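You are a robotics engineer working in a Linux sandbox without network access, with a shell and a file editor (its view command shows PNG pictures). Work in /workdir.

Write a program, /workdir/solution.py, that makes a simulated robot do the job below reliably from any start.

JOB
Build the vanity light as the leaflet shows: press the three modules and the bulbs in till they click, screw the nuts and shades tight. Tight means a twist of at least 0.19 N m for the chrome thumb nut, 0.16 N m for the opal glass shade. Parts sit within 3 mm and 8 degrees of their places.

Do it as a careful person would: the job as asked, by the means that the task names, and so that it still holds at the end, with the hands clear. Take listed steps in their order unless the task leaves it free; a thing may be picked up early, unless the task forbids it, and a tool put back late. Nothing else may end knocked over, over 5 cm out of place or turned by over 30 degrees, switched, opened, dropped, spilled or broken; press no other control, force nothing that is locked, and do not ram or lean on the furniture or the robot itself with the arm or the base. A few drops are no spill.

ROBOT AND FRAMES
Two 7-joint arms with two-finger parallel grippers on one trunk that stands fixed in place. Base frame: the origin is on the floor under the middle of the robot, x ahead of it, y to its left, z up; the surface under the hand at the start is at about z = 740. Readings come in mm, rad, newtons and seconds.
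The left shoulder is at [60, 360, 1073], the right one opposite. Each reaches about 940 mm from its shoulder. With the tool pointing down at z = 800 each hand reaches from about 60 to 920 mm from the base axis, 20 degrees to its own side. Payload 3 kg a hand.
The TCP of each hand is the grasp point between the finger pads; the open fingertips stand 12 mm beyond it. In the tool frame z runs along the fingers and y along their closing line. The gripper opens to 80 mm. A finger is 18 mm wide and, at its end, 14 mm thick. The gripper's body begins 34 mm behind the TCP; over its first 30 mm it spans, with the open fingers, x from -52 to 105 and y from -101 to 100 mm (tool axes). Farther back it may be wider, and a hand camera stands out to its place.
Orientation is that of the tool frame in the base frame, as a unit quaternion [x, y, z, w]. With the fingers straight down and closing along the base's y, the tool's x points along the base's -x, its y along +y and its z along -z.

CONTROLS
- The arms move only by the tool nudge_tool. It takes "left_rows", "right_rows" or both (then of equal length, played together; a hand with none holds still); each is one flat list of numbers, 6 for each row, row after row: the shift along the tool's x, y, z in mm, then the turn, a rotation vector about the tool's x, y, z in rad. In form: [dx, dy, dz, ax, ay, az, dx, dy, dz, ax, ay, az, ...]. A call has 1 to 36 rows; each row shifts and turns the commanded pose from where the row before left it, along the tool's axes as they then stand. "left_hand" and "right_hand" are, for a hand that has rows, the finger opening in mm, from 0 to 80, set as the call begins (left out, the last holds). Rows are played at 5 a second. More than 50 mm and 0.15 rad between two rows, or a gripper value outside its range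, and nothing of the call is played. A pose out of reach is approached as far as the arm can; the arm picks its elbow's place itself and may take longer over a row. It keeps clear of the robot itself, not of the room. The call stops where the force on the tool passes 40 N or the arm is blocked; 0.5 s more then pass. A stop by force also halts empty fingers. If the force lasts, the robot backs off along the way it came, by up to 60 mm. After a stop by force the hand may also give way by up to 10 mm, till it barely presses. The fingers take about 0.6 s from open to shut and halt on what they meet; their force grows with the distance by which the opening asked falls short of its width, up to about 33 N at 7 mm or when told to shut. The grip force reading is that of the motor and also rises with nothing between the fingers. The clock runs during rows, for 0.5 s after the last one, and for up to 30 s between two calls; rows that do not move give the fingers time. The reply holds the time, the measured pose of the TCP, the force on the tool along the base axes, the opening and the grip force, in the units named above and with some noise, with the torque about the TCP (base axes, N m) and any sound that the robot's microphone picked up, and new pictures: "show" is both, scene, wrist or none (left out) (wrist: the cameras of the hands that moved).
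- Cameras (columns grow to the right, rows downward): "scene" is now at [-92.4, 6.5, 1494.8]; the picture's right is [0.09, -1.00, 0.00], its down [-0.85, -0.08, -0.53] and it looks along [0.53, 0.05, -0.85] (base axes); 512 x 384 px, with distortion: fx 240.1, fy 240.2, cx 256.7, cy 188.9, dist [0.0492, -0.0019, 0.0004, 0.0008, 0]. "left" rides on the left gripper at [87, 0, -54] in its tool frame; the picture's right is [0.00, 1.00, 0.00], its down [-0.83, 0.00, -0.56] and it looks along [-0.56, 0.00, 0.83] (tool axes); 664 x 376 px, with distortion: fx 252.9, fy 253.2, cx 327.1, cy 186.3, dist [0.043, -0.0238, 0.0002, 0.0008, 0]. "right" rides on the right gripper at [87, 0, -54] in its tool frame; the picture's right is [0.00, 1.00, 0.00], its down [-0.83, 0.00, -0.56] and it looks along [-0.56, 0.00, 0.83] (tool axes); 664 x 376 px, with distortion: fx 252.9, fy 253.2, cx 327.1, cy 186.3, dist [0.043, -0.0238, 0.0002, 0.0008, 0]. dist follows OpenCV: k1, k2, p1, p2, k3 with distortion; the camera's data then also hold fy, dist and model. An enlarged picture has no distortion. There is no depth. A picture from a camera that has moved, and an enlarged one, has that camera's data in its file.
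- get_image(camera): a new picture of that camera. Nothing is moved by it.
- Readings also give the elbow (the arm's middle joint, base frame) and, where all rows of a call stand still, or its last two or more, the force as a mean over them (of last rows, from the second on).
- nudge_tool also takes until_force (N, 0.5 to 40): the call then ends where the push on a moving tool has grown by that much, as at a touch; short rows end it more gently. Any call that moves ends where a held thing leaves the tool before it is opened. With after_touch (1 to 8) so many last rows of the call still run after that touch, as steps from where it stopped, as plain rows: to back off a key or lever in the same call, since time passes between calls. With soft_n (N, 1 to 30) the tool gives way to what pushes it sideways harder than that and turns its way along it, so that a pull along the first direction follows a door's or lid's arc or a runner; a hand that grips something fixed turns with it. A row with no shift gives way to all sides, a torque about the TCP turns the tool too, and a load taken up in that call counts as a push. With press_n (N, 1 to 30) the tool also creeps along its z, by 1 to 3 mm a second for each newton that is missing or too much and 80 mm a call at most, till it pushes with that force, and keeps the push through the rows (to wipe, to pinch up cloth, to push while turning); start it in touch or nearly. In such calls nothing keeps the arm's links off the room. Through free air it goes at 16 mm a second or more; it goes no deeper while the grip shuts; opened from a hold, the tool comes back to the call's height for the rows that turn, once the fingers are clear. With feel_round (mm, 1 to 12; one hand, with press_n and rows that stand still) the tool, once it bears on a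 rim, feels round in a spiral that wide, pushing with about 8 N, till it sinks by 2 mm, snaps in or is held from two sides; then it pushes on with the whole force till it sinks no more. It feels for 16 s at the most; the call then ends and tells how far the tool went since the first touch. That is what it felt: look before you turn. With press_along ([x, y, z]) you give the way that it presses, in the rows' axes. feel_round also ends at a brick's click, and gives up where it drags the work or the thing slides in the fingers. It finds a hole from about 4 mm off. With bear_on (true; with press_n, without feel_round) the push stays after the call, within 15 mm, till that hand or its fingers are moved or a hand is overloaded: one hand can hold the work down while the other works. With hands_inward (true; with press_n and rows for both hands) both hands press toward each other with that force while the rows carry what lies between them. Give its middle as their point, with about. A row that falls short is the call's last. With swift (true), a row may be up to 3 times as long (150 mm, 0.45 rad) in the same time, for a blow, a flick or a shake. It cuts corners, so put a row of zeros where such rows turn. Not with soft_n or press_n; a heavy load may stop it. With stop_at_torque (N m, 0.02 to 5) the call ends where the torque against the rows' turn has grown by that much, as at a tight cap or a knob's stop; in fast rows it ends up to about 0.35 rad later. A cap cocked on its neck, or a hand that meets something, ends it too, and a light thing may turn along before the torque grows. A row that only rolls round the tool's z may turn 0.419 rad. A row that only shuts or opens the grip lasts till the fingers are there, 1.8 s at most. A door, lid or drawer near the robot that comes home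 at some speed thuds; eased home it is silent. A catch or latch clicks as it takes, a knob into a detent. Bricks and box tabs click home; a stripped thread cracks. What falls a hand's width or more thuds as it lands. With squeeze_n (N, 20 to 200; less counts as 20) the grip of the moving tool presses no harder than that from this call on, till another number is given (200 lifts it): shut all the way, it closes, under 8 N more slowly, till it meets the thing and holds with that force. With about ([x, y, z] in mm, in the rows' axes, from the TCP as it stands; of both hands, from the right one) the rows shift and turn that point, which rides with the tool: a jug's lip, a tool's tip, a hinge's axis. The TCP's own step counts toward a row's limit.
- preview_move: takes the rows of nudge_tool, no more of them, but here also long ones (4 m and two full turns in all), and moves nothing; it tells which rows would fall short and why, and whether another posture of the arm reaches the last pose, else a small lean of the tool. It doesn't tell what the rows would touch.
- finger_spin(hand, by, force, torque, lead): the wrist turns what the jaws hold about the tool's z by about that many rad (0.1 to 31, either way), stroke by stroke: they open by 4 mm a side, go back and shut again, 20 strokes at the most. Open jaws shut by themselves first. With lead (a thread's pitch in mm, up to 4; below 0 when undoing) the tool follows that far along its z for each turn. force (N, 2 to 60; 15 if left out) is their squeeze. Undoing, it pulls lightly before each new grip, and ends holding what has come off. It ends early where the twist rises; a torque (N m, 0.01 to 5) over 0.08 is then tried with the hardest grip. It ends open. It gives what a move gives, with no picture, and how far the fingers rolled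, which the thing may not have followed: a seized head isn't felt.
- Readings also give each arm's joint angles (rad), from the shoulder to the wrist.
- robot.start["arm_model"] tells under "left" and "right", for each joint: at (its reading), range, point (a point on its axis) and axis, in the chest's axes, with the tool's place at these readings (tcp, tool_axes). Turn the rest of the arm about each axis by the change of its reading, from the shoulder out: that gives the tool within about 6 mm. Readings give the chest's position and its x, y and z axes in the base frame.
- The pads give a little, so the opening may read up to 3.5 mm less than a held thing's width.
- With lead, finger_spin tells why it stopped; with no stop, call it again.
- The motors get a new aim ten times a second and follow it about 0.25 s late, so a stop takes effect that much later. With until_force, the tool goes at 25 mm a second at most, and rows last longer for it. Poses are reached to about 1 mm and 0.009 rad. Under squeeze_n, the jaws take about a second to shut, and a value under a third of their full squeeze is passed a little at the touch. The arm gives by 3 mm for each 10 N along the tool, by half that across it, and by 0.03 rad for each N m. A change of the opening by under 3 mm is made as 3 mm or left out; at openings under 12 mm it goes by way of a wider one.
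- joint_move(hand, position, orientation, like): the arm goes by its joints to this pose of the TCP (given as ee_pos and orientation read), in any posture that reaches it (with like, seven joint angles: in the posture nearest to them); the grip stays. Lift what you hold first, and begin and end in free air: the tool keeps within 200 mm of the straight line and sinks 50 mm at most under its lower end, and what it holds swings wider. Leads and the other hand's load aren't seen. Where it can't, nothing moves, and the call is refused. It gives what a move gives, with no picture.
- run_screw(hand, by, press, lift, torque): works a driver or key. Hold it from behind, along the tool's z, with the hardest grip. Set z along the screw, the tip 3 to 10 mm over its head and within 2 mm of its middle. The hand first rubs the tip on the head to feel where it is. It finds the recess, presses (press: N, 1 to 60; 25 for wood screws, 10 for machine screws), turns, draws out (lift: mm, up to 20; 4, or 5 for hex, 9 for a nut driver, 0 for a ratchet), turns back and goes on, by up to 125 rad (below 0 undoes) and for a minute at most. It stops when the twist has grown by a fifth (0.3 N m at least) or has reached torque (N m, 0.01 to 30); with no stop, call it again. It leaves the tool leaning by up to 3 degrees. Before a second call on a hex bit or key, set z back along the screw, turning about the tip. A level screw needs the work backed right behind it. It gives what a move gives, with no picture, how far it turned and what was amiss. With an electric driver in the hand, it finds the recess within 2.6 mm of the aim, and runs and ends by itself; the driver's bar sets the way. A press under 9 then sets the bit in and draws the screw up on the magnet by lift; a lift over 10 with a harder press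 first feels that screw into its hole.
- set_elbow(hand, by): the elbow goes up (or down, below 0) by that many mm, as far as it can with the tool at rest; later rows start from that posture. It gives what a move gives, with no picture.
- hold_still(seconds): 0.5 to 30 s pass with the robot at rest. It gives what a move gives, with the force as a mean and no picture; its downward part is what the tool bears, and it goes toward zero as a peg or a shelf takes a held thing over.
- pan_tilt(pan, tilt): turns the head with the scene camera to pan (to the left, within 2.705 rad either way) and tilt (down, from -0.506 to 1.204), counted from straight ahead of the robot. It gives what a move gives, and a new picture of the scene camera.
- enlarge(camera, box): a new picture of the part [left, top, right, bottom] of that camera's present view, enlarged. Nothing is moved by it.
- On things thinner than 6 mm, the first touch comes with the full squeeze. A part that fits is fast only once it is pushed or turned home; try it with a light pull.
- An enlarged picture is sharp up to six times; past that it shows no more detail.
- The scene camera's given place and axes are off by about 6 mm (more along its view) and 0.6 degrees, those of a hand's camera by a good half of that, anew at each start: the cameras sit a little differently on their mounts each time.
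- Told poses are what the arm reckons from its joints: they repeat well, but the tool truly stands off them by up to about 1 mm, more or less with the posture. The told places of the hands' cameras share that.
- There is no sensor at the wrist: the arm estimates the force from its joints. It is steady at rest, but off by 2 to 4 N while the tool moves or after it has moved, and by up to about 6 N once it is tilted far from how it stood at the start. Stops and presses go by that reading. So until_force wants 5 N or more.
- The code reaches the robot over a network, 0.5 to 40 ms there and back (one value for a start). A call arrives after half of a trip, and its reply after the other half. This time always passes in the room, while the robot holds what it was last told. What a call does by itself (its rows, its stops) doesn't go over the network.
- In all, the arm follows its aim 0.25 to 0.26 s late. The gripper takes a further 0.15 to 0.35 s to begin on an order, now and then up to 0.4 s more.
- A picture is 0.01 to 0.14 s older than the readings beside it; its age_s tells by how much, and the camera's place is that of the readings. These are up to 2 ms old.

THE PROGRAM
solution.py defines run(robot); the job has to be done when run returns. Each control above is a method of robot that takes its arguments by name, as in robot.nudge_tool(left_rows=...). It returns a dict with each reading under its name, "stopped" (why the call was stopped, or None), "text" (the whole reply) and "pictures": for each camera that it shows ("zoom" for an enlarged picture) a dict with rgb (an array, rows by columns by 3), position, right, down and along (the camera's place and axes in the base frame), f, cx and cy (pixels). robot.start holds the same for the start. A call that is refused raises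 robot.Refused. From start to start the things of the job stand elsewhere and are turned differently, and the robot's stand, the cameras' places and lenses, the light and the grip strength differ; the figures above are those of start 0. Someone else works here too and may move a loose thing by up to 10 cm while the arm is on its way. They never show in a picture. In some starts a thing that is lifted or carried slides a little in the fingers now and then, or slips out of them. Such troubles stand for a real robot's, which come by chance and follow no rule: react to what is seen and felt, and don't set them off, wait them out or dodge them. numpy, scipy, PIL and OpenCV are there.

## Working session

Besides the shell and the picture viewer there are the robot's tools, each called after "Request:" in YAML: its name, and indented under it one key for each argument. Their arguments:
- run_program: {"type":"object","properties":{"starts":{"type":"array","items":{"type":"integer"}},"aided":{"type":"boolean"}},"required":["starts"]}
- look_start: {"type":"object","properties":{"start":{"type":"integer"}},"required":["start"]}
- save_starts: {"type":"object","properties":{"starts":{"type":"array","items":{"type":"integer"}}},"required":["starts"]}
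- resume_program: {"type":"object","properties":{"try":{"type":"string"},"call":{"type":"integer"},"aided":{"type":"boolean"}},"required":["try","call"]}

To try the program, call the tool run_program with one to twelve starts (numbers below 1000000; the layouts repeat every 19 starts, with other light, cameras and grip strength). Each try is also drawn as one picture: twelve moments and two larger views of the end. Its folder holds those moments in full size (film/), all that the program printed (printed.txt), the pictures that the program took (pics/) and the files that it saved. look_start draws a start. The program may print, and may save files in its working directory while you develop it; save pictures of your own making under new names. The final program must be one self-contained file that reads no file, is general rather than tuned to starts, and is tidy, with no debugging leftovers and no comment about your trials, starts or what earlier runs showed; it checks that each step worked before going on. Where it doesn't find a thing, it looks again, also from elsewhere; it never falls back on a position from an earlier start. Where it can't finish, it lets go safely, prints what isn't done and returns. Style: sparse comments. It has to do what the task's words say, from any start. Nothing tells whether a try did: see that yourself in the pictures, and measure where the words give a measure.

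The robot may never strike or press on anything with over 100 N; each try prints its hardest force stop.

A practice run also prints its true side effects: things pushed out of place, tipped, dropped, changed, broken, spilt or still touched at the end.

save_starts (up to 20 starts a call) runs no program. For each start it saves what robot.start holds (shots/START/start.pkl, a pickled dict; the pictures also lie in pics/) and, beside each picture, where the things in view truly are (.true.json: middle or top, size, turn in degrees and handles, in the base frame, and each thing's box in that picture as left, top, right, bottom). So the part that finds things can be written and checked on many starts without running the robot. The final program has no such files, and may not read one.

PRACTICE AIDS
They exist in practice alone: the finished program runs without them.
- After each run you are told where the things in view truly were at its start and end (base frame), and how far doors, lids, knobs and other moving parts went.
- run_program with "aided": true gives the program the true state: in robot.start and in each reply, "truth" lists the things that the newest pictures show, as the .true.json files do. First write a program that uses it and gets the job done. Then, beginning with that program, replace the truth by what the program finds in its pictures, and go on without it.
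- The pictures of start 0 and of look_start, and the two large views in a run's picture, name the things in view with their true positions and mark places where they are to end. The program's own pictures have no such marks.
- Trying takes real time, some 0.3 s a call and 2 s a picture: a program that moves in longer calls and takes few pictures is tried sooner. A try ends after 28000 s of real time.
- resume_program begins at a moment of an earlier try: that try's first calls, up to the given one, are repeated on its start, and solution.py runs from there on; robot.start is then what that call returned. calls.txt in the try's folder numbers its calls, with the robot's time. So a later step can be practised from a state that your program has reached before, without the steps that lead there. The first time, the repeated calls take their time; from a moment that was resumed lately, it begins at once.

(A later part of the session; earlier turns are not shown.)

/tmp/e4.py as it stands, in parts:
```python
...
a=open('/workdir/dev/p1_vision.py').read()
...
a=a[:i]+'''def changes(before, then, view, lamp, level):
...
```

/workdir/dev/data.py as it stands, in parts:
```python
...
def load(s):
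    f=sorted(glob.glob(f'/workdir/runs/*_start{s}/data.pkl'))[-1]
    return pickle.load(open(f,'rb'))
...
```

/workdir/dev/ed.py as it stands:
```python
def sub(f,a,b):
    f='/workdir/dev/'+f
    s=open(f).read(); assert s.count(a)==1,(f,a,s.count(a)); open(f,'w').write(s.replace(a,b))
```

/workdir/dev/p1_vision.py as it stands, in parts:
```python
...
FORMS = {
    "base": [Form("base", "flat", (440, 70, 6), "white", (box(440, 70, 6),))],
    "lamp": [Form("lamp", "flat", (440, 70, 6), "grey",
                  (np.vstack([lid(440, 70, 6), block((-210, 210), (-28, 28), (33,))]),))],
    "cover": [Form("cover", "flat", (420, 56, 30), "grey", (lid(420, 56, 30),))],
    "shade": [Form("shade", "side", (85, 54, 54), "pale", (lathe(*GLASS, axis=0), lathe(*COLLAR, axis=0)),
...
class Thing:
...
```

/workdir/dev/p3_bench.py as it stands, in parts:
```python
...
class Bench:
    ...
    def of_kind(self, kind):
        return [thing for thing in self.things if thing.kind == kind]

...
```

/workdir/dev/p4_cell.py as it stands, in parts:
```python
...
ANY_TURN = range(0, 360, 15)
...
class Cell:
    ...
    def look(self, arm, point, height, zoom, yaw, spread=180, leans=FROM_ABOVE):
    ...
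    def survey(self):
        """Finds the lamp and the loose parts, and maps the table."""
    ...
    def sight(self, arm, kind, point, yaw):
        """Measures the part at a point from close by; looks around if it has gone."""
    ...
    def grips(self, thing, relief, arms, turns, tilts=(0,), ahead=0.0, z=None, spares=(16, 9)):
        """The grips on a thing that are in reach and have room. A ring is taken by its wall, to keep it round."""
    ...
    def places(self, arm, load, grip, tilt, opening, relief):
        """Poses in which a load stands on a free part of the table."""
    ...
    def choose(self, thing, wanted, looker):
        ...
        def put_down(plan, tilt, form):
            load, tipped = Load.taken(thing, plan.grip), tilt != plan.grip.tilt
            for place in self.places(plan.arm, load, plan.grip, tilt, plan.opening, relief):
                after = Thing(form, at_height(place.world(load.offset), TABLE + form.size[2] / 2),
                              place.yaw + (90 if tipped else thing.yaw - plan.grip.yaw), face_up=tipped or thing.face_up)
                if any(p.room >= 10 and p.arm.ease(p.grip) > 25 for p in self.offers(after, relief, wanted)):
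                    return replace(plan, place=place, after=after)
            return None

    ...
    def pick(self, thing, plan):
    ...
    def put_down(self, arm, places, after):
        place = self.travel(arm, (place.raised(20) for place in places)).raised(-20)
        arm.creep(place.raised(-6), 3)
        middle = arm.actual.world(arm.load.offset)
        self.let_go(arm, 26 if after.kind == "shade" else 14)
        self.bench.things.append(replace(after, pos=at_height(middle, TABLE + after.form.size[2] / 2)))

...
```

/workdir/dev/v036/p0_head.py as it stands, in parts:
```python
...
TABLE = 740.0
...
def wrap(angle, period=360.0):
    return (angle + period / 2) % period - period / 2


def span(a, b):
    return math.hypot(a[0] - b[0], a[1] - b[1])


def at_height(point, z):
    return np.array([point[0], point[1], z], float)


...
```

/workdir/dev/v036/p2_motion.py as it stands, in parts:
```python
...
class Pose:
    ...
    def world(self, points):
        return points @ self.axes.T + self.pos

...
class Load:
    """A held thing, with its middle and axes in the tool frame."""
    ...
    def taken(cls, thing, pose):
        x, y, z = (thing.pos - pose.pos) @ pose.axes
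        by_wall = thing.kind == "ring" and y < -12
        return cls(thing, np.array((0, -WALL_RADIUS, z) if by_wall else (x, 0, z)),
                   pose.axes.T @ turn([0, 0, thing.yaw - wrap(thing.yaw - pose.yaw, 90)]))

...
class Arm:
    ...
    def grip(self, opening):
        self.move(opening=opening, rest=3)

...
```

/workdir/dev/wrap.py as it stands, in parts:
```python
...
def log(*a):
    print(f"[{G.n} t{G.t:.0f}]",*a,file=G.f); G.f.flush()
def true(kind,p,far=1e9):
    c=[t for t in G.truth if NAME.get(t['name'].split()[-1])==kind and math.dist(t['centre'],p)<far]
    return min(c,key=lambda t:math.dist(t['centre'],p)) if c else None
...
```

```bash
cd /workdir/dev; cat p5_job.py wrap.py x1.py
```

```text
# ---------------------------------------------------------------- the job

RING_TOP = COVER_TOP + 8
BULB_TOP = SOCKET_TOP + 46
THREADS = {"nut": (1.0, 6, 0.19, 0.04), "shade": (2.0, 3, 0.16, 0.015)}  # pitch, turns, N m, last steps in rad


class Job(Cell):
    def __init__(self, robot):
        super().__init__(robot)
        self.sealed = set()
        self.mishaps = Trouble, robot.Refused, ValueError, cv2.error

    def arms_for(self, along, z):
        point = self.bench.lamp.point(along, z)
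        return [arm for arm in self.arms if arm.ease(Pose(point, bearing(point - arm.shoulder))) > 10]

    def line_up(self, arm, along, z, turns, first_contact, clear=SOCKET_TOP + 14):
        """Lowers the held part onto its seat till it touches. Returns the pose in which it would sit home."""
        lamp = self.bench.lamp
        seats = [Pose(lamp.point(along, z), lamp.yaw + turned).by_point(arm.load.offset) for turned in turns]
        seats.sort(key=lambda seat: abs(wrap(seat.yaw - arm.pose.yaw)) - 6 * min(arm.ease(seat), 40))
        above = clear - z + np.ptp(arm.load.points[:, 2]) / 2
        seat = self.travel(arm, [seat.raised(above) for seat in seats]).raised(-above)
        arm.sounds.clear()
        for height, step in ((first_contact + 10, 5), (first_contact + 6, 2), (first_contact + 3, 2), (-4, 2)):
            if seat.pos[2] + height < arm.pose.pos[2] and arm.creep(seat.raised(height), step):
                break
        return seat

    @staticmethod
    def shortfall(arm, seat):
        return arm.actual.pos[2] - seat.pos[2]

    def feel_into(self, arm, seat, slack):
        """Makes sure that the held part has entered its seat to within slack of home."""
        for radius in (3, 5):
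            if self.shortfall(arm, seat) > slack and not arm.clicked:
                arm.feel(radius, 10)
        return self.shortfall(arm, seat) <= slack

    def click_in(self, arm, seat, slack):
        self.feel_into(arm, seat, slack)
        if not (arm.clicked or arm.press()):
            arm.feel(4, 10)
            if not (arm.clicked or arm.press()):
                raise Trouble(f"the {arm.load.thing.kind} did not click")
        self.let_go(arm)

    def probe(self, arm, point, opening):
        """The height at which the fingertips meet something when they come down on a point."""
        pose = Pose(point + UP * FINGERTIP, arm.pose.yaw)
        arm.go(pose.at(max(arm.pose.pos[2], pose.pos[2] + 36)), opening=opening, rest=3)
        arm.creep(pose.raised(6)) or arm.creep(pose.raised(-10), 2)
        height = arm.actual.pos[2] - FINGERTIP
        arm.go(arm.pose.raised(36), step=15)
        return height

    def screw_tight(self, arm, seat):
        kind = arm.load.thing.kind
        lead, turns, needed, step = THREADS[kind]
        if not self.feel_into(arm, seat, lead * turns + 4):
            raise Trouble(f"the {kind} did not find its thread")
        to_go, met = 2 * math.pi * turns + 1, 0.0
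        while met < needed + 0.09 and to_go > -25:
            angle, resisted = arm.spin(float(np.clip(to_go, 3, 25)), lead, needed + 0.06)
            to_go -= max(angle, 3)
            z = seat.pos[2] + lead * max(to_go, 0) / (2 * math.pi)
            if not -1 < arm.actual.pos[2] - z < 3:
                arm.go(arm.pose.at(z + 1))
            if resisted or to_go <= 0:
                met = max(met, arm.wring(needed + 0.09, step))
        arm.go(arm.pose.raised(30), step=15)
        if met < needed + 0.03:
            raise Trouble(f"the {kind} did not come tight")
        print(f"{kind} tightened to {met:.2f} N m")

    def fit_module(self, kind):
        along, z = MODULE_PLACES[kind], TABLE + 8 + MODULES[kind][2] / 2
        arm = self.fetch(kind, partial(self.grips, arms=self.arms_for(along, z + 14), turns=(0, 180)), along)
        self.click_in(arm, self.line_up(arm, along, z, (0, 180), 5), 2.8)
        self.bench.posts.append((along, MODULES[kind][0] / 2, z + MODULES[kind][2] / 2))

    def fit_cover(self):
        arm = self.fetch("cover", partial(self.grips, arms=self.arms_for(0, COVER_TOP), turns=(0, 180)), 0)
        seat = self.line_up(arm, 0, COVER_TOP - 15, (0, 180), 22)
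        if not self.feel_into(arm, seat, 6):
            raise Trouble("the cover did not go over the sockets")
        arm.press(10)
        self.let_go(arm)
        self.bench.covered = True

    def fit_nut(self, along):
        z = COVER_TOP + 8
        arm = self.fetch("nut", partial(self.grips, arms=self.arms_for(along, z + 6), turns=ANY_TURN), along)
        self.screw_tight(arm, self.line_up(arm, along, z, (-90, 90), 15))
        if abs(self.probe(arm, self.bench.lamp.point(along, z + 8), 0) - z - 8) > 2.5:
            raise Trouble("the nut does not sit on the cover")
        self.bench.posts.append((along, 13, z + 8))

    def fit_ring(self, along):
        if along in self.sealed:
            return
        arm = self.fetch("ring", partial(self.grips, arms=self.arms_for(along, RING_TOP), turns=ANY_TURN), along)
        seat = self.line_up(arm, along, SOCKET_TOP + WALL_DEPTH - 4, (-90, 90), 3)
        if not self.feel_into(arm, seat, 1.4):
            raise Trouble("the ring did not go over the socket")
        self.let_go(arm, 7)
        if not self.seal(arm, along):
            raise Trouble("the ring does not lie on the cover")

    def seal(self, arm, along):
        """Whether a ring lies around a socket. One that hangs askew on its top is toppled off."""
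        top = self.bench.lamp.point(along, SOCKET_TOP)
        height = self.probe(arm, top, 0)
        if height < SOCKET_TOP + 3:
            height = self.probe(arm, at_height(top, RING_TOP), 33)
        if abs(height - RING_TOP) < 2.5:
            self.sealed.add(along)
            self.bench.posts.append((along, 22, RING_TOP))
        elif height > SOCKET_TOP + 3:
            way = heading(lean_of(arm.snap(top, 2.5), top))
            start, end = (Pose(top + way * by + UP * (FINGERTIP + 3), arm.pose.yaw) for by in (-38, 15))
            arm.go(start.raised(36), opening=0, rest=3)
            if not arm.creep(start) and arm.creep(end, 4, 10):
                arm.creep(end.raised(14), 4, 10)
            arm.go(arm.pose.raised(36), step=15)
        return along in self.sealed

    def gauge(self, arm, near):
        """A held bulb's middle and axes in the tool frame, measured against a bare part of the table."""
        load = arm.load
        places = self.bench.free_places(self.bench.relief(), replace(load.thing, pos=near.pos))
        poses = (Pose(place + height * (UP - 0.2 * heading(near.yaw)), near.yaw, -35)
                 for place in places for height in (110, 150))
        self.travel(arm, self.roomy(arm, poses))
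        view = arm.snap(arm.actual.world(load.offset + (19, 0, 0)), 3.6, show_load=True)
        offset, pitch, roll, match = measure_bulb(view, arm.actual, load)
        if match < 0.5 or abs(pitch) > 15:
            raise Trouble("the bulb has shifted in the fingers")
        return offset, turn([0, pitch, 0]) @ turn([roll, 0, 0])

    def hand_over(self, giver):
        """Passes a bulb to the other hand, which takes it by its tip. Returns that arm."""
        taker, load, relief = self.other(giver), giver.load, self.bench.relief()
        hand = hand_points(40)
        lamp = self.bench.lamp
        poses = [Pose(at_height(lamp.pos - (back, 0.5 * lamp.pos[1], 0), z), -90 * giver.side, 45)
                 for z in (850, 880, 920) for back in (150, 190, 230)]
        poses = [p for p in poses if all(
            arm.ease(q) > 30 and relief.clearance(q.world(hand), 24) > 10
            for arm, q in ((giver, p), (taker, replace(p, yaw=-p.yaw))))]
        if not poses:
            raise NoWay("the hands have no room to meet")
        offset, rotation = self.gauge(giver, poses[0])
        meeting = self.travel(giver, poses)
        pos, axes = giver.sensed()
        middle, axes = pos + axes @ offset, axes @ rotation
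        along, yaw = axes[:, 0], -meeting.yaw
        grip = Pose(middle - along * max(19, offset[0] + 25), yaw,
                    math.degrees(math.atan2(along @ heading(yaw), -along[2])))
        self.travel(taker, [grip.by_point((0, 0, 90))], 34, alone=False)
        if any(taker.creep(grip.by_point((0, 0, back))) for back in (30, 8, 0)):
            taker.go(grip.by_point((0, 0, 90)))
            raise Trouble("the hands met")
        pos, tool = taker.sensed()
        taker.grip(0)
        if abs(taker.gap - 15) > 2.5:
            taker.grip(34)
            taker.go(grip.by_point((0, 0, 90)))
            raise Trouble("the second hand missed the bulb")
        taker.load = Load(load.thing, (middle - pos) @ tool * (1, 0, 1), tool.T @ axes, taker.gap)
        giver.load = None
        giver.grip(34)
        giver.go(giver.pose.by_point((0, 0, 110)), step=25)
        return taker

    def fit_bulb(self, along):
        z = SOCKET_TOP + 19
        givers = [self.other(arm) for arm in self.arms_for(along, z + 19)]
        arm = self.hand_over(self.fetch("bulb", partial(self.grips, arms=givers, turns=(180,), ahead=-8), along))
        tab = bearing(arm.load.axes[:, 2] * (-1, 1, 1))
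        self.click_in(arm, self.line_up(arm, along, z, (-tab, 180 - tab), 9), 4)
        self.bench.posts.append((along, 9, BULB_TOP))

    def fit_shade(self, along):
        z = RING_TOP + 42
        arm = self.fetch("shade", partial(self.grips, arms=self.arms_for(along, z + 33), turns=ANY_TURN), along)
        self.screw_tight(arm, self.line_up(arm, along, z, (-90, 90), 14, clear=BULB_TOP + 12))
        self.bench.posts.append((along, 27, z + 43))
        if abs(self.probe(arm, self.bench.lamp.point(along, z + 42.5), 40) - z - 42.5) > 2.5:
            raise Trouble("the shade does not sit on its ring")
        self.bench.open_sockets.remove(along)

    def steps(self):
        steps = [(kind, partial(self.fit_module, kind)) for kind in MODULES] + [("cover", self.fit_cover)]
        for kind, fit_one, places in (("nut", self.fit_nut, STUDS), ("ring", self.fit_ring, SOCKETS),
                                      ("bulb", self.fit_bulb, SOCKETS), ("shade", self.fit_shade, SOCKETS)):
            steps += [(kind, partial(fit_one, along)) for along in places]
        return steps

    def clear_lamp(self, kind):
        """Deals with a part that has fallen on the lamp or was left loose on it."""
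        for _ in range(6):
            thing, lamp = self.stray(kind), self.bench.lamp
            if not thing or sum(lamp.covers(plan.grip.pos, 25) for plan in self.missed) > 3:
                return
            along = min(STUDS if kind == "nut" else SOCKETS, key=lambda u: span(lamp.point(u, 0), thing.pos))
            seat = lamp.point(along, thing.pos[2])
            if kind == "ring" and span(seat, thing.pos) < 24:
                arm = min(self.arms, key=lambda arm: span(arm.shoulder, seat))
                poses = [Pose(at_height(seat, SOCKET_TOP + 50), lamp.yaw + turned) for turned in (-90, 90)]
                self.travel(arm, self.roomy(arm, poses))
                if self.seal(arm, along):
                    return
                continue
            if kind in THREADS and thing.form.rest == "flat" and span(seat, thing.pos) < 10:
                thing.pos = seat
            if not self.take_away(thing):
                return

    def recover(self):
        """Puts down whatever is held, clears the lamp of what was lost, and looks at the table afresh if need be."""
        for arm in self.arms:
            if arm.load:
                self.put_aside(arm)
                self.carried = None
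        if self.carried:
            self.bench.stale = True
            self.clear_lamp(self.carried)
            self.carried = None
        if self.bench.stale:
            self.survey()

    def attempt(self, step, tries=10):
        for _ in range(tries):
            try:
                self.recover()
                step()
                self.carried, self.missed = None, []
                return True
            except self.mishaps as trouble:
                print(f"{trouble}; trying again")
        return False

    def withdraw(self):
        """Sets down what is still held, where it is if need be, and takes both hands out of the way."""
        for arm in self.arms:
            with suppress(*self.mishaps):
                if arm.load:
                    self.put_aside(arm)
            with suppress(*self.mishaps):
                if arm.load:
                    arm.creep(arm.pose.at(TABLE + FINGERTIP))
                    self.let_go(arm)
        for arm in self.arms:
            with suppress(*self.mishaps):
                self.travel(arm, [arm.home], alone=False)

    def build(self):
        steps = self.steps()
        while steps and self.attempt(steps[0][1]):
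            self.bench.wanted[steps.pop(0)[0]] -= 1
        self.withdraw()
        print("not fitted: " + ", ".join(kind for kind, _ in steps) if steps else "the vanity light is built")


def run(robot):
    Job(robot).build()


# ======== development wrapper
import pickle, time, traceback, os
np.set_printoptions(precision=1, suppress=True, linewidth=200)
NAME={'base':'base','cover':'cover','ring':'ring','module':'dimmer','carrier':'fuse','block':'terminal','nut':'nut','bulb':'bulb','shade':'shade'}
class G: n=0; t=0; truth=[]; views=[]; f=None; job=None; tag=[]
def log(*a):
    print(f"[{G.n} t{G.t:.0f}]",*a,file=G.f); G.f.flush()
def true(kind,p,far=1e9):
    c=[t for t in G.truth if NAME.get(t['name'].split()[-1])==kind and math.dist(t['centre'],p)<far]
    return min(c,key=lambda t:math.dist(t['centre'],p)) if c else None
class Proxy:
    def __init__(s,r): s._r=r; s.start=r.start; s.Refused=r.Refused
    def __getattr__(s,name):
        def call(**k):
            G.n+=1
            try: r=getattr(s._r,name)(**k)
            except s._r.Refused as e:
                log('  . REFUSED',name,str(e)[:200]); raise
            if 'truth' in r: G.truth=r['truth']['things'] if isinstance(r['truth'],dict) else r['truth']
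            if name=='preview_move':
                if 'every row is in reach' not in r['text']: log('  . preview',r['text'][:160].replace('\n',' '))
            elif name=='enlarge': G.pic=r['pictures']['zoom']
            elif 't' in r:
                G.t=r['t']; h=k.get('hand') or ('left' if 'left_rows' in k else 'right')
                o={a:b for a,b in k.items() if not a.endswith('rows') and a!='hand'}
                x={a:b for a,b in r.items() if not a.startswith(('left_','right_','chest','head','stops so','left joints','right joints','stopped in')) and a not in('t','text','pictures','stopped','truth')}
                log('  .',h[0],name[:6],r[h+'_ee_pos'],'F',r[h+'_force'],'g',r[h+'_finger_gap'],r[h+'_grip_force'],'q',np.array(r[h+'_joint angles']),(o or '') if name!='joint_move' else '',(r['stopped'] or '')[-70:],x or '')
            return r
        return call
def hook(cls,name,after=None,before=None):
    f=getattr(cls,name)
    def g(*a,**k):
        if before: before(*a,**k)
        G.tag.append(name)
        try: r=f(*a,**k)
        finally: G.tag.pop()
        if after: after(r,*a,**k)
        return r
    setattr(cls,name,g)
def d_thing(t):
    if t is None: return 'NONE'
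    s=f"{t.kind} {t.form.rest}{'' if t.face_up else ' DOWN'} {t.pos} yaw {t.yaw:.1f} sc {t.score:.2f}"; u=true(t.kind,t.pos,60)
    return s+(f" err {t.pos-u['centre']} {wrap(t.yaw-u['yaw'],180) if t.form.period else 0:.1f}" if u else '')
def d_pose(p): return f"{p.pos} y{p.yaw:.0f} t{p.tilt:.0f}"
def a_snap(v,arm,point,zoom,show_load=False):
    l=arm.load
    G.views.append(dict(n=G.n,pic={k:x for k,x in G.pic.items() if k!='rgb'},mount=arm.mount.copy(),green=arm.green,pose=arm.sensed(),gap=arm.gap,tag=list(G.tag),point=np.array(point),truth=G.truth,hand=arm.name,
        load=l and (l.thing.kind,l.thing.form.rest,l.offset,l.axes),lamp=G.job.bench.lamp and (G.job.bench.lamp.pos,G.job.bench.lamp.yaw),jpg=cv2.imencode('.png',G.pic['rgb'])[1] if 0 else None))
    inhand(arm)
def inhand(arm):
    l=arm.load
    if l:
        pos,axes=arm.sensed(); u=true(l.thing.kind,pos+axes@l.offset,40)
        if u:
            e=l.offset-(u['centre']-pos)@axes
            log('  inhand',l.thing.kind,'err',e,'tilt',u['tilt'],'yaw',round(wrap(u['yaw']-arm.actual.yaw,180),1),'SLID' if np.abs(e).max()>2.3 else '')
hook(Arm,'snap',a_snap)
hook(Cell,'sight',lambda r,s,arm,*a:log('sight',arm.name,d_thing(r)))
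hook(Cell,'choose',lambda p,s,*a:log('plan',p.arm.name,d_pose(p.grip),'open',p.opening,'room',p.room,'ease',round(p.arm.ease(p.grip)),'->',p.place and d_pose(p.place)))
hook(Cell,'pick',lambda r,s,t,p:log('picked',t.kind,'gap',p.arm.gap,p.arm.read('grip_force'),'offset',p.arm.load.offset))
def a_lamp(r,s,*a,**k):
    l=s.bench.lamp; u=true('base',l.pos); log('lamp',l.pos[:2],round(l.yaw,2),'true',u and (u['centre'],u['yaw']))
hook(Cell,'measure_lamp',a_lamp); hook(Cell,'calibrate',lambda r,s,arm:log('mount',arm.name,arm.mount,s.bench.lamp.pos,s.bench.lamp.yaw))
hook(Cell,'survey',lambda r,s:log('survey','; '.join(f"{t.kind[:3]}{t.pos[:2].astype(int)}{t.score:.2f}" for t in s.bench.things)))
hook(Job,'line_up',lambda seat,s,arm,*a,**k:inhand(arm) or log('touch',arm.name,arm.load.thing.kind,'off',arm.actual.pos-seat.pos,'dyaw',round(arm.actual.yaw-seat.yaw,2),'yaw',round(seat.yaw)))
hook(Arm,'feel',lambda r,arm,*a:log('feel',arm.reply.get(f'the {arm.name} tool went since the first touch'),arm.reply['stopped'],arm.sounds))
hook(Arm,'press',lambda r,arm,*a:log('press',r,arm.actual.pos,arm.sounds))
hook(Arm,'spin',lambda r,arm,*a:log('spin',r,arm.actual.pos,arm.reply['stopped'],arm.reply.get('heard')))
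hook(Arm,'wring',lambda r,arm,*a:log('wring',round(r,2),arm.actual.pos,arm.reply.get('heard')))
hook(Job,'probe',lambda r,s,arm,p,o:log('probe',round(r-p[2],1),near_lamp('ring') if o!=40 else ''))
for nm in ('hand_over','read_label','put_down','recover','overview','clear_lamp'): hook(Job if nm in('hand_over','recover','clear_lamp') else Cell,nm)
hook(Cell,'shove',lambda r,s,t,*a:log('PRINT shove',d_thing(t)))
hook(Cell,'take_away',lambda r,s,t:log('PRINT took away',t.kind,[(u['centre'],u['tilt']) for u in G.truth if NAME.get(u['name'].split()[-1])==t.kind]),lambda s,t:log('PRINT take_away',d_thing(t),near_lamp(t.kind)))
def wrapf(name):
    f=globals()[name]
    def g(*a,**k):
        r=f(*a,**k); log(name,*(np.round(x,2) for x in (r if isinstance(r,tuple) else (r,)))); return r
    globals()[name]=g
_lean=lean_of
def lean_of(view,top):
    r=_lean(view,top); u=true('ring',top,30); log('lean',r,u and (round(bearing(np.array(u['centre'])-top))%360,u['tilt'])); return r
wrapf('print_on'); wrapf('measure_bulb')
def near_lamp(kind):
    lamp=G.job.bench.lamp
    return [(np.round((np.array(u['centre'])-lamp.pos)@turn([0,0,lamp.yaw])).astype(int).tolist(),u['tilt']) for u in G.truth if NAME.get(u['name'].split()[-1])==kind and lamp.covers(np.array(u['centre']),35)]
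hook(Cell,'stray',lambda t,s,kind:log('stray',d_thing(t),'| true',near_lamp(kind)))
_attempt=Job.attempt
def attempt(s,step,*a,**k):
    nm=f"{getattr(getattr(step,'func',step),'__name__','')}{getattr(step,'args','')}"
    log('=====',nm,'cpu',round(time.process_time()))
    robots=[a_.robot for a_ in s.arms]
    for a_ in s.arms: a_.robot=None
    try: pickle.dump(s.__dict__ if 0 else dump(s),open(f'state_{G.n}.pkl','wb'))
    except Exception as e: log('nopickle',e)
    for a_,r in zip(s.arms,robots): a_.robot=r
    return _attempt(s,step,*a,**k)
def th2(t): return t and (t.kind,FORMS[t.kind].index(t.form),t.pos,t.yaw,t.score,t.face_up)
def th3(x): return x and Thing(FORMS[x[0]][x[1]],*x[2:])
def dump(s):
    import zlib
    b=dict(s.bench.__dict__); b['lamp']=th2(b['lamp']); b['things']=[th2(t) for t in b['things']]
    return zlib.compress(pickle.dumps(dict(bench=b,arms=[{k:getattr(a,k) for k in('mount','calibrated','green','lens','frame')} for a in s.arms],job={k:v for k,v in s.__dict__.items() if k not in('arms','bench','steps','reference','missed','mishaps')})))
Job.attempt=attempt
_print=print
def print(*a,**k):
    if 'file' not in k and G.f: log('PRINT',*a)
    _print(*a,**k)
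def run(robot):
    G.f=open('log.txt','w'); p=Proxy(robot)
    try:
        if RESUME:
            import zlib,base64
            st=pickle.loads(zlib.decompress(base64.b64decode(RESUME)))
            p.start=dict(robot.start); p.start['pictures']={h:dict(a['lens'],rgb=np.zeros((*a['frame'][::-1],3))) for h,a in zip(('left','right'),st['arms'])}
            if 'left_ee_pos' not in p.start: p.start.update({k:v for k,v in robot.hold_still(seconds=0.5).items() if k!='pictures'})
        job=G.job=Job(p)
        if RESUME:
            job.bench.__dict__.update(st['bench']); job.bench.lamp_astray=False; job.bench.lamp=th3(job.bench.lamp); job.bench.things=[th3(t) for t in job.bench.things]; job.__dict__.update(st['job']); job.sealed=set(job.sealed)
            for a,d in zip(job.arms,st['arms']): a.__dict__.update(d)
        if 'EXTRA' in globals(): EXTRA(job)
        steps=job.steps(); left=dict(job.bench.wanted); keep=[]
        for k,f in reversed(steps):
            if left[k]>0: keep.insert(0,(k,f)); left[k]-=1
        job.steps=lambda:[(k,f) for k,f in keep if not ONLY or k in ONLY]
        job.build()
    except Exception:
        log(traceback.format_exc()[-900:]); _print(traceback.format_exc()[-200:])
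    finally:
        log('END cpu',round(time.process_time())); pickle.dump(G.views,open('views.pkl','wb'))

def EXTRA(job):
    import random
    seed=int(abs(job.arms[0].actual.pos[0])*10); rnd=random.Random(seed)
    if seed%2: return
    log('PRINT stress run')
    line_up=Job.line_up; done=set()
    def lu(s,arm,along,z,turns,*a,**k):
        key=(arm.load.thing.kind,along)
        if key not in done and key[0] not in('cover',) and rnd.random()<0.35:
            done.add(key); lamp=s.bench.lamp
            for _ in range(20):
                p=lamp.point(along+rnd.uniform(-50,50),0)+rnd.uniform(-25,25)*heading(lamp.yaw+90)
                pose=Pose(p,arm.pose.yaw); pose=pose.raised(TABLE+(140 if key[0] in('bulb','shade') else 95)+(30 if key[0]=='shade' else 0)-pose.world(hand_points(40,arm.load))[:,2].min())
                if arm.ease(pose)>10:
                    s.travel(arm,[pose]); l=arm.load; arm.load=None; arm.grip(70)
                    raise Trouble(f'TEST drop of {key}')
        done.add(key)
        return line_up(s,arm,along,z,turns,*a,**k)
    Job.line_up=lu
```

```bash
cd /workdir/dev; awk 'length>120{print FILENAME": "FNR": "length}' p*.py; cat ed.py; cat S L D; python3 -m pyflakes --version 2>&1 | head -1
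cat > x5.py <<'EOF'

def EXTRA(job):
    job.survey()
    share_inside_=share_inside
    for k in range(2):
      try:
        nut=[t for t in job.bench.of_kind('nut') if t.form.rest=='flat'][0]
        arm=min(job.arms,key=lambda a:span(nut.pos,a.shoulder))
        nut=job.sight(arm,'nut',nut.pos,0)
        relief=job.bench.relief(without=nut)
        plans=sorted(job.grips(nut,relief,job.arms,ANY_TURN,(25,),-4,max(nut.pos[2]+5,TABLE+16.5)),key=lambda p:-p.worth-20*(abs(wrap(p.grip.yaw))<50))
        plan=plans[0]; arm=plan.arm; load=Load.taken(nut,plan.grip)
        place=next(job.places(arm,load,plan.grip,-52,plan.opening,relief))
        job.pick(nut,plan)
        job.put_down(arm,[place],Thing(FORMS['nut'][2],place.pos,place.yaw+90)); nut=job.bench.things[-1]
        job.carried=None
        job.look(arm,nut.pos,190,2,place.yaw); log('PRINT tipped',true('nut',nut.pos))
      except Exception as e:
        log('PRINT tip failed',repr(e))
    job.bench.stale=True
EOF
```

```text
p4_cell.py: 263: 121
def sub(f,a,b):
    f='/workdir/dev/'+f
    s=open(f).read(); assert s.count(a)==1,(f,a,s.count(a)); open(f,'w').write(s.replace(a,b))
#!/bin/bash
# S run-prefix : summary of the tries
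for d in /workdir/runs/$1_start*; do echo "== $(basename $d)"; grep "PRINT\|SLID\|Traceback\|Error\|REFUSED\|passed its limit\|crack\|thud" $d/log.txt | grep -v "  \. [lr] .*PRINT" | sed 's/; trying again//; s/PRINT //' | cut -c1-130 | awk '{k=substr($0,index($0,"]")+1)} k!=p{print} {p=k}'; done
#!/bin/bash
# L run [from-pattern] : high-level log
grep -v "  \. " /workdir/runs/$1/log.txt | sed -n "/${2:-.}/,\$p" | sed 's/stopped in row [0-9]* (.* hand): //; s/; the commanded pose.*one//; s/the twist at the wrist //' | cut -c1-${W:-170}
#!/bin/bash
# D run from to : all lines of calls from..to
awk -v a=$2 -v b=$3 '{n=substr($1,2)+0} n>=a&&n<=b' /workdir/runs/$1/log.txt | sed "s/ommanded pose now lies on the row's line, as far along as the tool got/TOUCH/; s/; the commanded pose is now the measured one//; s/nudge_ //; s/the \(left\|right\) tool went since the first touch/went/" | cut -c1-${W:-200}
python3.13: No module named pyflakes
```

```bash
cd /workdir/dev; python3 - <<'EOF'
from ed import sub
sub('p4_cell.py','''                after = Thing(form, at_height(place.world(load.offset), TABLE + form.size[2] / 2),
                              place.yaw + (90 if tipped else thing.yaw - plan.grip.yaw), face_up=tipped or thing.face_up)
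''','''                middle = at_height(place.world(load.offset), TABLE + form.size[2] / 2)
                yaw = place.yaw + (90 if tipped else thing.yaw - plan.grip.yaw)
                after = Thing(form, middle, yaw, face_up=tipped or thing.face_up)
''')
EOF
./build.py dev extra=x5.py
```

```text
1902 lines
```

Request:
run_program:
  starts: [70,71,72,73,74,75,76,77]
  aided: true

```text
start 70: the program ran to its end; ended at 2247 s after 1168 calls; force stops 0; side effects: none; picture: runs/038_start70/film.png
truly, at the start (base frame, mm): lamp base middle [516.0, 72.0, 768.0], turned -92.0 degrees; chrome cover middle [392.0, 73.0, 755.0], turned 87.0 degrees; black seal ring middle [645.0, 62.0, 753.0], turned -95.0 degrees; black seal ring middle [638.0, -12.0, 753.0], turned -95.0 degrees; black seal ring middle [632.0, -85.0, 753.0], turned -95.0 degrees; black dimmer module middle [346.0, -409.0, 750.0], turned 34.0 degrees; red fuse carrier middle [622.0, -308.0, 748.0], turned 42.0 degrees; blue terminal block middle [330.0, -271.0, 749.0], turned 36.0 degrees; chrome thumb nut middle [619.0, -170.0, 748.0], turned 50.0 degrees; chrome thumb nut middle [318.0, 191.0, 748.0], turned 116.0 degrees; capsule bulb middle [641.0, -410.0, 748.0], turned 81.0 degrees; capsule bulb middle [437.0, -402.0, 748.0], turned 48.0 degrees; capsule bulb middle [368.0, -185.0, 748.0], turned -118.0 degrees; opal glass shade middle [334.0, 354.0, 767.0], turned -79.0 degrees; opal glass shade middle [633.0, 362.0, 767.0], turned 37.0 degrees; opal glass shade middle [532.0, 499.0, 767.0], turned 34.0 degrees
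truly, at the end (base frame, mm): lamp base middle [513.0, 73.0, 768.0], turned -92.0 degrees; chrome cover middle [513.0, 72.0, 761.0], turned 88.0 degrees; black seal ring middle [519.0, 222.0, 780.0], turned 155.0 degrees; black seal ring middle [514.0, 72.0, 780.0], turned -106.0 degrees; black seal ring middle [508.0, -77.0, 780.0], turned -105.0 degrees; red fuse carrier middle [512.0, 31.0, 758.0], turned -92.0 degrees; chrome thumb nut middle [511.0, -2.0, 784.0], turned 40.0 degrees; chrome thumb nut middle [516.0, 148.0, 784.0], turned 124.0 degrees; capsule bulb middle [508.0, -77.0, 815.0], turned 84.0 degrees; opal glass shade middle [513.0, 73.0, 826.0], turned -117.0 degrees; opal glass shade middle [508.0, -77.0, 826.0], turned 57.0 degrees; opal glass shade middle [519.0, 223.0, 826.0], turned -52.0 degrees
nut tightened to 0.32 N m
nut tightened to 0.36 N m
the ring slipped out of the fingers; trying again
the ring has been moved; trying again
shade tightened to 0.36 N m
shade tightened to 0.67 N m
shade tightened to 0.39 N m
the vanity light is built

start 71: the program ran to its end; ended at 1894 s after 911 calls; force stops 0; side effects: none; picture: runs/038_start71/film.png
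truly, at the start (base frame, mm): lamp base middle [534.0, 33.0, 768.0], turned -89.0 degrees; chrome cover middle [380.0, 199.0, 755.0], turned -94.0 degrees; black seal ring middle [638.0, 21.0, 753.0], turned -80.0 degrees; black seal ring middle [651.0, -52.0, 753.0], turned -80.0 degrees; black seal ring middle [664.0, -124.0, 753.0], turned -80.0 degrees; black dimmer module middle [404.0, -141.0, 750.0], turned -55.0 degrees; red fuse carrier middle [655.0, -363.0, 748.0], turned 57.0 degrees; blue terminal block middle [376.0, -350.0, 749.0], turned -134.0 degrees; chrome thumb nut middle [391.0, -58.0, 748.0], turned -55.0 degrees; chrome thumb nut middle [625.0, 300.0, 748.0], turned -49.0 degrees; capsule bulb middle [461.0, -419.0, 748.0], turned -46.0 degrees; capsule bulb middle [595.0, -230.0, 750.0], turned 18.0 degrees; capsule bulb middle [659.0, -417.0, 748.0], turned -177.0 degrees; opal glass shade middle [687.0, 206.0, 782.0], turned -91.0 degrees; opal glass shade middle [647.0, 388.0, 767.0], turned 22.0 degrees; opal glass shade middle [509.0, 377.0, 767.0], turned 50.0 degrees
truly, at the end (base frame, mm): lamp base middle [530.0, 33.0, 768.0], turned -89.0 degrees; chrome cover middle [530.0, 33.0, 761.0], turned -89.0 degrees; black seal ring middle [532.0, -117.0, 780.0], turned -61.0 degrees; black seal ring middle [530.0, 33.0, 780.0], turned -81.0 degrees; black seal ring middle [527.0, 183.0, 780.0], turned -69.0 degrees; chrome thumb nut middle [529.0, 108.0, 784.0], turned -128.0 degrees; chrome thumb nut middle [531.0, -42.0, 784.0], turned 19.0 degrees; capsule bulb middle [532.0, -117.0, 815.0], turned -90.0 degrees; opal glass shade middle [532.0, -117.0, 826.0], turned -93.0 degrees; opal glass shade middle [528.0, 183.0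, 826.0], turned 69.0 degrees; opal glass shade middle [530.0, 33.0, 826.0], turned 104.0 degrees
nut tightened to 0.28 N m
nut tightened to 0.47 N m
shade tightened to 0.29 N m
shade tightened to 0.25 N m
shade tightened to 0.30 N m
the vanity light is built

start 72: the program ran to its end; ended at 2217 s after 1162 calls; force stops 2, the hardest at 40 N; side effects: none; picture: runs/038_start72/film.png
truly, at the start (base frame, mm): lamp base middle [548.0, 23.0, 768.0], turned -91.0 degrees; chrome cover middle [450.0, -2.0, 755.0], turned -89.0 degrees; black seal ring middle [651.0, 86.0, 753.0], turned -95.0 degrees; black seal ring middle [645.0, 13.0, 753.0], turned -95.0 degrees; black seal ring middle [638.0, -61.0, 753.0], turned -95.0 degrees; black dimmer module middle [370.0, -62.0, 750.0], turned 46.0 degrees; red fuse carrier middle [675.0, -307.0, 748.0], turned -41.0 degrees; blue terminal block middle [714.0, -215.0, 749.0], turned 104.0 degrees; chrome thumb nut middle [386.0, -315.0, 748.0], turned 37.0 degrees; chrome thumb nut middle [436.0, 273.0, 748.0], turned -177.0 degrees; capsule bulb middle [531.0, -424.0, 748.0], turned -39.0 degrees; capsule bulb middle [498.0, -263.0, 748.0], turned -149.0 degrees; capsule bulb middle [640.0, -354.0, 751.0], turned 52.0 degrees; opal glass shade middle [816.0, 284.0, 767.0], turned 68.0 degrees; opal glass shade middle [532.0, 357.0, 767.0], turned 3.0 degrees; opal glass shade middle [685.0, 217.0, 767.0], turned 128.0 degrees
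truly, at the end (base frame, mm): lamp base middle [546.0, 25.0, 768.0], turned -92.0 degrees; chrome cover middle [546.0, 24.0, 761.0], turned -92.0 degrees; black seal ring middle [551.0, 174.0, 780.0], turned -115.0 degrees; black seal ring middle [546.0, 24.0, 780.0], turned -124.0 degrees; black seal ring middle [542.0, -126.0, 780.0], turned -116.0 degrees; red fuse carrier middle [545.0, -17.0, 758.0], turned -92.0 degrees; blue terminal block middle [543.0, -84.0, 757.0], turned -92.0 degrees; chrome thumb nut middle [548.0, 100.0, 784.0], turned 158.0 degrees; chrome thumb nut middle [544.0, -50.0, 784.0], turned 48.0 degrees; capsule bulb middle [542.0, -125.0, 815.0], turned -92.0 degrees; opal glass shade middle [546.0, 25.0, 826.0], turned 90.0 degrees; opal glass shade middle [550.0, 175.0, 826.0], turned -146.0 degrees; opal glass shade middle [542.0, -125.0, 826.0], turned 99.0 degrees
nut tightened to 0.38 N m
nut tightened to 0.35 N m
shade tightened to 0.27 N m
shade tightened to 0.38 N m
shade tightened to 0.35 N m
the vanity light is built

start 73: the program ran to its end; ended at 2085 s after 1053 calls; force stops 1, the hardest at 40 N; side effects: none; picture: runs/038_start73/film.png
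truly, at the start (base frame, mm): lamp base middle [532.0, -6.0, 768.0], turned -86.0 degrees; chrome cover middle [400.0, 66.0, 755.0], turned -93.0 degrees; black seal ring middle [678.0, 42.0, 753.0], turned -89.0 degrees; black seal ring middle [679.0, -32.0, 753.0], turned -89.0 degrees; black seal ring middle [681.0, -106.0, 753.0], turned -89.0 degrees; black dimmer module middle [644.0, -198.0, 750.0], turned -38.0 degrees; red fuse carrier middle [446.0, -384.0, 748.0], turned 50.0 degrees; blue terminal block middle [662.0, -449.0, 749.0], turned -146.0 degrees; chrome thumb nut middle [748.0, -298.0, 748.0], turned 118.0 degrees; chrome thumb nut middle [601.0, 433.0, 748.0], turned -15.0 degrees; capsule bulb middle [734.0, -239.0, 748.0], turned 173.0 degrees; capsule bulb middle [408.0, -284.0, 748.0], turned -63.0 degrees; capsule bulb middle [498.0, -281.0, 748.0], turned -29.0 degrees; opal glass shade middle [669.0, 244.0, 767.0], turned -151.0 degrees; opal glass shade middle [428.0, 392.0, 767.0], turned 53.0 degrees; opal glass shade middle [550.0, 283.0, 767.0], turned -77.0 degrees
truly, at the end (base frame, mm): lamp base middle [528.0, -5.0, 768.0], turned -86.0 degrees; chrome cover middle [528.0, -5.0, 761.0], turned -85.0 degrees; black seal ring middle [516.0, 145.0, 780.0], turned -90.0 degrees; black seal ring middle [528.0, -6.0, 780.0], turned -87.0 degrees; black seal ring middle [539.0, -154.0, 780.0], turned -94.0 degrees; chrome thumb nut middle [534.0, -80.0, 784.0], turned 94.0 degrees; chrome thumb nut middle [522.0, 70.0, 784.0], turned 111.0 degrees; capsule bulb middle [516.0, 145.0, 815.0], turned -86.0 degrees; capsule bulb middle [540.0, -154.0, 815.0], turned -84.0 degrees; opal glass shade middle [528.0, -5.0, 826.0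], turned 109.0 degrees; opal glass shade middle [516.0, 145.0, 826.0], turned -94.0 degrees; opal glass shade middle [540.0, -154.0, 826.0], turned -93.0 degrees
the dimmer has been moved; trying again
nut tightened to 0.29 N m
nut tightened to 0.56 N m
shade tightened to 0.58 N m
shade tightened to 0.58 N m
shade tightened to 0.25 N m
the vanity light is built

start 74: the program ran to its end; ended at 1983 s after 981 calls; force stops 0; side effects: none; picture: runs/038_start74/film.png
truly, at the start (base frame, mm): lamp base middle [551.0, 49.0, 768.0], turned -94.0 degrees; chrome cover middle [457.0, 56.0, 755.0], turned -89.0 degrees; black seal ring middle [640.0, 103.0, 753.0], turned -90.0 degrees; black seal ring middle [640.0, 29.0, 753.0], turned -90.0 degrees; black seal ring middle [640.0, -45.0, 753.0], turned -90.0 degrees; black dimmer module middle [370.0, -91.0, 750.0], turned 168.0 degrees; red fuse carrier middle [398.0, -289.0, 748.0], turned -52.0 degrees; blue terminal block middle [432.0, -423.0, 749.0], turned -113.0 degrees; chrome thumb nut middle [591.0, -444.0, 748.0], turned 144.0 degrees; chrome thumb nut middle [544.0, 368.0, 748.0], turned 89.0 degrees; capsule bulb middle [703.0, 29.0, 748.0], turned -43.0 degrees; capsule bulb middle [452.0, -221.0, 748.0], turned -148.0 degrees; capsule bulb middle [683.0, -263.0, 748.0], turned -14.0 degrees; opal glass shade middle [470.0, 430.0, 767.0], turned 66.0 degrees; opal glass shade middle [701.0, 247.0, 767.0], turned 91.0 degrees; opal glass shade middle [583.0, 473.0, 767.0], turned 28.0 degrees
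truly, at the end (base frame, mm): lamp base middle [548.0, 49.0, 768.0], turned -94.0 degrees; chrome cover middle [548.0, 49.0, 761.0], turned -94.0 degrees; black seal ring middle [537.0, -101.0, 780.0], turned -101.0 degrees; black seal ring middle [549.0, 48.0, 780.0], turned -102.0 degrees; black seal ring middle [558.0, 198.0, 780.0], turned -101.0 degrees; black dimmer module middle [551.0, 90.0, 758.0], turned 86.0 degrees; chrome thumb nut middle [553.0, 123.0, 784.0], turned 31.0 degrees; chrome thumb nut middle [543.0, -26.0, 784.0], turned 132.0 degrees; capsule bulb middle [558.0, 198.0, 815.0], turned 86.0 degrees; capsule bulb middle [538.0, -101.0, 815.0], turned 87.0 degrees; capsule bulb middle [548.0, 49.0, 815.0], turned -92.0 degrees; opal glass shade middle [548.0, 49.0, 826.0], turned 117.0 degrees; opal glass shade middle [538.0, -101.0, 826.0], turned 82.0 degrees; opal glass shade middle [558.0, 198.0, 826.0], turned -50.0 degrees
nut tightened to 0.34 N m
nut tightened to 0.33 N m
there was no room to grip the bulb; trying again
shade tightened to 0.57 N m
shade tightened to 0.26 N m
shade tightened to 0.29 N m
the vanity light is built

start 75: the program ran to its end; ended at 2475 s after 1268 calls; force stops 1, the hardest at 40 N; side effects: none; picture: runs/038_start75/film.png
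truly, at the start (base frame, mm): lamp base middle [589.0, 112.0, 768.0], turned -88.0 degrees; chrome cover middle [504.0, 84.0, 755.0], turned -90.0 degrees; black seal ring middle [699.0, 108.0, 753.0], turned -96.0 degrees; black seal ring middle [691.0, 35.0, 753.0], turned -96.0 degrees; black seal ring middle [684.0, -39.0, 753.0], turned -96.0 degrees; black dimmer module middle [566.0, -299.0, 750.0], turned -138.0 degrees; red fuse carrier middle [487.0, -288.0, 748.0], turned -126.0 degrees; blue terminal block middle [543.0, -216.0, 749.0], turned 118.0 degrees; chrome thumb nut middle [490.0, -162.0, 748.0], turned -178.0 degrees; chrome thumb nut middle [693.0, 241.0, 748.0], turned 158.0 degrees; capsule bulb middle [687.0, -86.0, 752.0], turned 11.0 degrees; capsule bulb middle [432.0, -3.0, 748.0], turned -76.0 degrees; capsule bulb middle [761.0, -104.0, 748.0], turned -112.0 degrees; opal glass shade middle [687.0, 360.0, 767.0], turned -102.0 degrees; opal glass shade middle [495.0, 422.0, 767.0], turned -106.0 degrees; opal glass shade middle [631.0, 483.0, 767.0], turned -162.0 degrees
truly, at the end (base frame, mm): lamp base middle [587.0, 112.0, 768.0], turned -88.0 degrees; chrome cover middle [586.0, 112.0, 761.0], turned -88.0 degrees; black seal ring middle [583.0, 262.0, 780.0], turned -88.0 degrees; black seal ring middle [586.0, 112.0, 780.0], turned -97.0 degrees; black seal ring middle [590.0, -37.0, 780.0], turned -132.0 degrees; blue terminal block middle [590.0, 3.0, 757.0], turned -89.0 degrees; chrome thumb nut middle [585.0, 187.0, 784.0], turned 164.0 degrees; chrome thumb nut middle [589.0, 37.0, 784.0], turned 104.0 degrees; capsule bulb middle [587.0, 112.0, 815.0], turned -88.0 degrees; capsule bulb middle [591.0, -38.0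, 815.0], turned 95.0 degrees; capsule bulb middle [583.0, 262.0, 815.0], turned -90.0 degrees; opal glass shade middle [591.0, -38.0, 826.0], turned 64.0 degrees; opal glass shade middle [583.0, 262.0, 826.0], turned 92.0 degrees; opal glass shade middle [587.0, 112.0, 826.0], turned -80.0 degrees
the dimmer has been moved; trying again
there was no room to grip the cover; trying again
the nut slipped out of the fingers; trying again
the nut slipped out of the fingers; trying again
nut tightened to 0.28 N m
nut tightened to 0.36 N m
shade tightened to 0.66 N m
the shade slipped out of the fingers; trying again
the sockets are not where they were; trying again
shade tightened to 0.32 N m
shade tightened to 0.27 N m
the vanity light is built

start 76: the program ran to its end; ended at 2007 s after 991 calls; force stops 1, the hardest at 40 N; side effects: none; picture: runs/038_start76/film.png
truly, at the start (base frame, mm): lamp base middle [560.0, 26.0, 768.0], turned -91.0 degrees; chrome cover middle [426.0, 91.0, 755.0], turned -91.0 degrees; black seal ring middle [641.0, 132.0, 753.0], turned -91.0 degrees; black seal ring middle [640.0, 58.0, 753.0], turned -91.0 degrees; black seal ring middle [638.0, -16.0, 753.0], turned -91.0 degrees; black dimmer module middle [442.0, -165.0, 750.0], turned -95.0 degrees; red fuse carrier middle [394.0, -324.0, 748.0], turned -104.0 degrees; blue terminal block middle [538.0, -276.0, 749.0], turned 62.0 degrees; chrome thumb nut middle [347.0, -54.0, 748.0], turned 173.0 degrees; chrome thumb nut middle [720.0, 184.0, 748.0], turned 110.0 degrees; capsule bulb middle [466.0, -254.0, 748.0], turned -89.0 degrees; capsule bulb middle [670.0, -326.0, 748.0], turned 73.0 degrees; capsule bulb middle [665.0, -155.0,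 748.0], turned -144.0 degrees; opal glass shade middle [719.0, 265.0, 767.0], turned 107.0 degrees; opal glass shade middle [521.0, 462.0, 767.0], turned 107.0 degrees; opal glass shade middle [531.0, 311.0, 767.0], turned -83.0 degrees
truly, at the end (base frame, mm): lamp base middle [559.0, 27.0, 768.0], turned -91.0 degrees; chrome cover middle [560.0, 27.0, 761.0], turned -91.0 degrees; black seal ring middle [561.0, 176.0, 780.0], turned -87.0 degrees; black seal ring middle [559.0, 27.0, 780.0], turned -65.0 degrees; black seal ring middle [557.0, -123.0, 780.0], turned -99.0 degrees; black dimmer module middle [560.0, 69.0, 758.0], turned -91.0 degrees; chrome thumb nut middle [560.0, 102.0, 784.0], turned 41.0 degrees; chrome thumb nut middle [558.0, -48.0, 784.0], turned 158.0 degrees; capsule bulb middle [561.0, 177.0, 815.0], turned -91.0 degrees; capsule bulb middle [557.0, -123.0, 815.0], turned -91.0 degrees; opal glass shade middle [559.0, 27.0, 826.0], turned 59.0 degrees; opal glass shade middle [561.0, 177.0, 826.0], turned 36.0 degrees; opal glass shade middle [557.0, -123.0, 826.0], turned -161.0 degrees
nut tightened to 0.31 N m
nut tightened to 0.37 N m
the bulb has shifted in the fingers; trying again
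shade tightened to 0.42 N m
shade tightened to 0.25 N m
shade tightened to 0.59 N m
the vanity light is built

start 77: the program ran to its end; ended at 2137 s after 1078 calls; force stops 0; side effects: none; picture: runs/038_start77/film.png
truly, at the start (base frame, mm): lamp base middle [508.0, -33.0, 768.0], turned -91.0 degrees; chrome cover middle [371.0, -100.0, 755.0], turned -86.0 degrees; black seal ring middle [632.0, 48.0, 753.0], turned -88.0 degrees; black seal ring middle [634.0, -26.0, 753.0], turned -88.0 degrees; black seal ring middle [637.0, -100.0, 753.0], turned -88.0 degrees; black dimmer module middle [712.0, -383.0, 750.0], turned -91.0 degrees; red fuse carrier middle [622.0, -403.0, 748.0], turned 118.0 degrees; blue terminal block middle [470.0, -288.0, 749.0], turned -52.0 degrees; chrome thumb nut middle [349.0, -529.0, 748.0], turned 56.0 degrees; chrome thumb nut middle [447.0, 246.0, 748.0], turned 70.0 degrees; capsule bulb middle [600.0, -305.0, 751.0], turned -34.0 degrees; capsule bulb middle [513.0, -521.0, 748.0], turned -114.0 degrees; capsule bulb middle [440.0, -134.0, 748.0], turned -41.0 degrees; opal glass shade middle [404.0, 345.0, 767.0], turned 53.0 degrees; opal glass shade middle [616.0, 163.0, 767.0], turned -64.0 degrees; opal glass shade middle [612.0, 293.0, 767.0], turned 163.0 degrees
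truly, at the end (base frame, mm): lamp base middle [506.0, -32.0, 768.0], turned -91.0 degrees; chrome cover middle [506.0, -32.0, 761.0], turned -91.0 degrees; black seal ring middle [504.0, -182.0, 780.0], turned -52.0 degrees; black seal ring middle [506.0, -33.0, 780.0], turned -126.0 degrees; black seal ring middle [508.0, 117.0, 780.0], turned -95.0 degrees; chrome thumb nut middle [507.0, 43.0, 784.0], turned 54.0 degrees; chrome thumb nut middle [505.0, -107.0, 784.0], turned -34.0 degrees; capsule bulb middle [504.0, -182.0, 815.0], turned 89.0 degrees; opal glass shade middle [508.0, 118.0, 826.0], turned -102.0 degrees; opal glass shade middle [504.0, -182.0, 826.0], turned 169.0 degrees; opal glass shade middle [506.0, -32.0, 826.0], turned 124.0 degrees
nut tightened to 0.30 N m
the nut slipped out of the fingers; trying again
nut tightened to 0.28 N m
shade tightened to 0.34 N m
shade tightened to 0.50 N m
shade tightened to 0.30 N m
the vanity light is built
```

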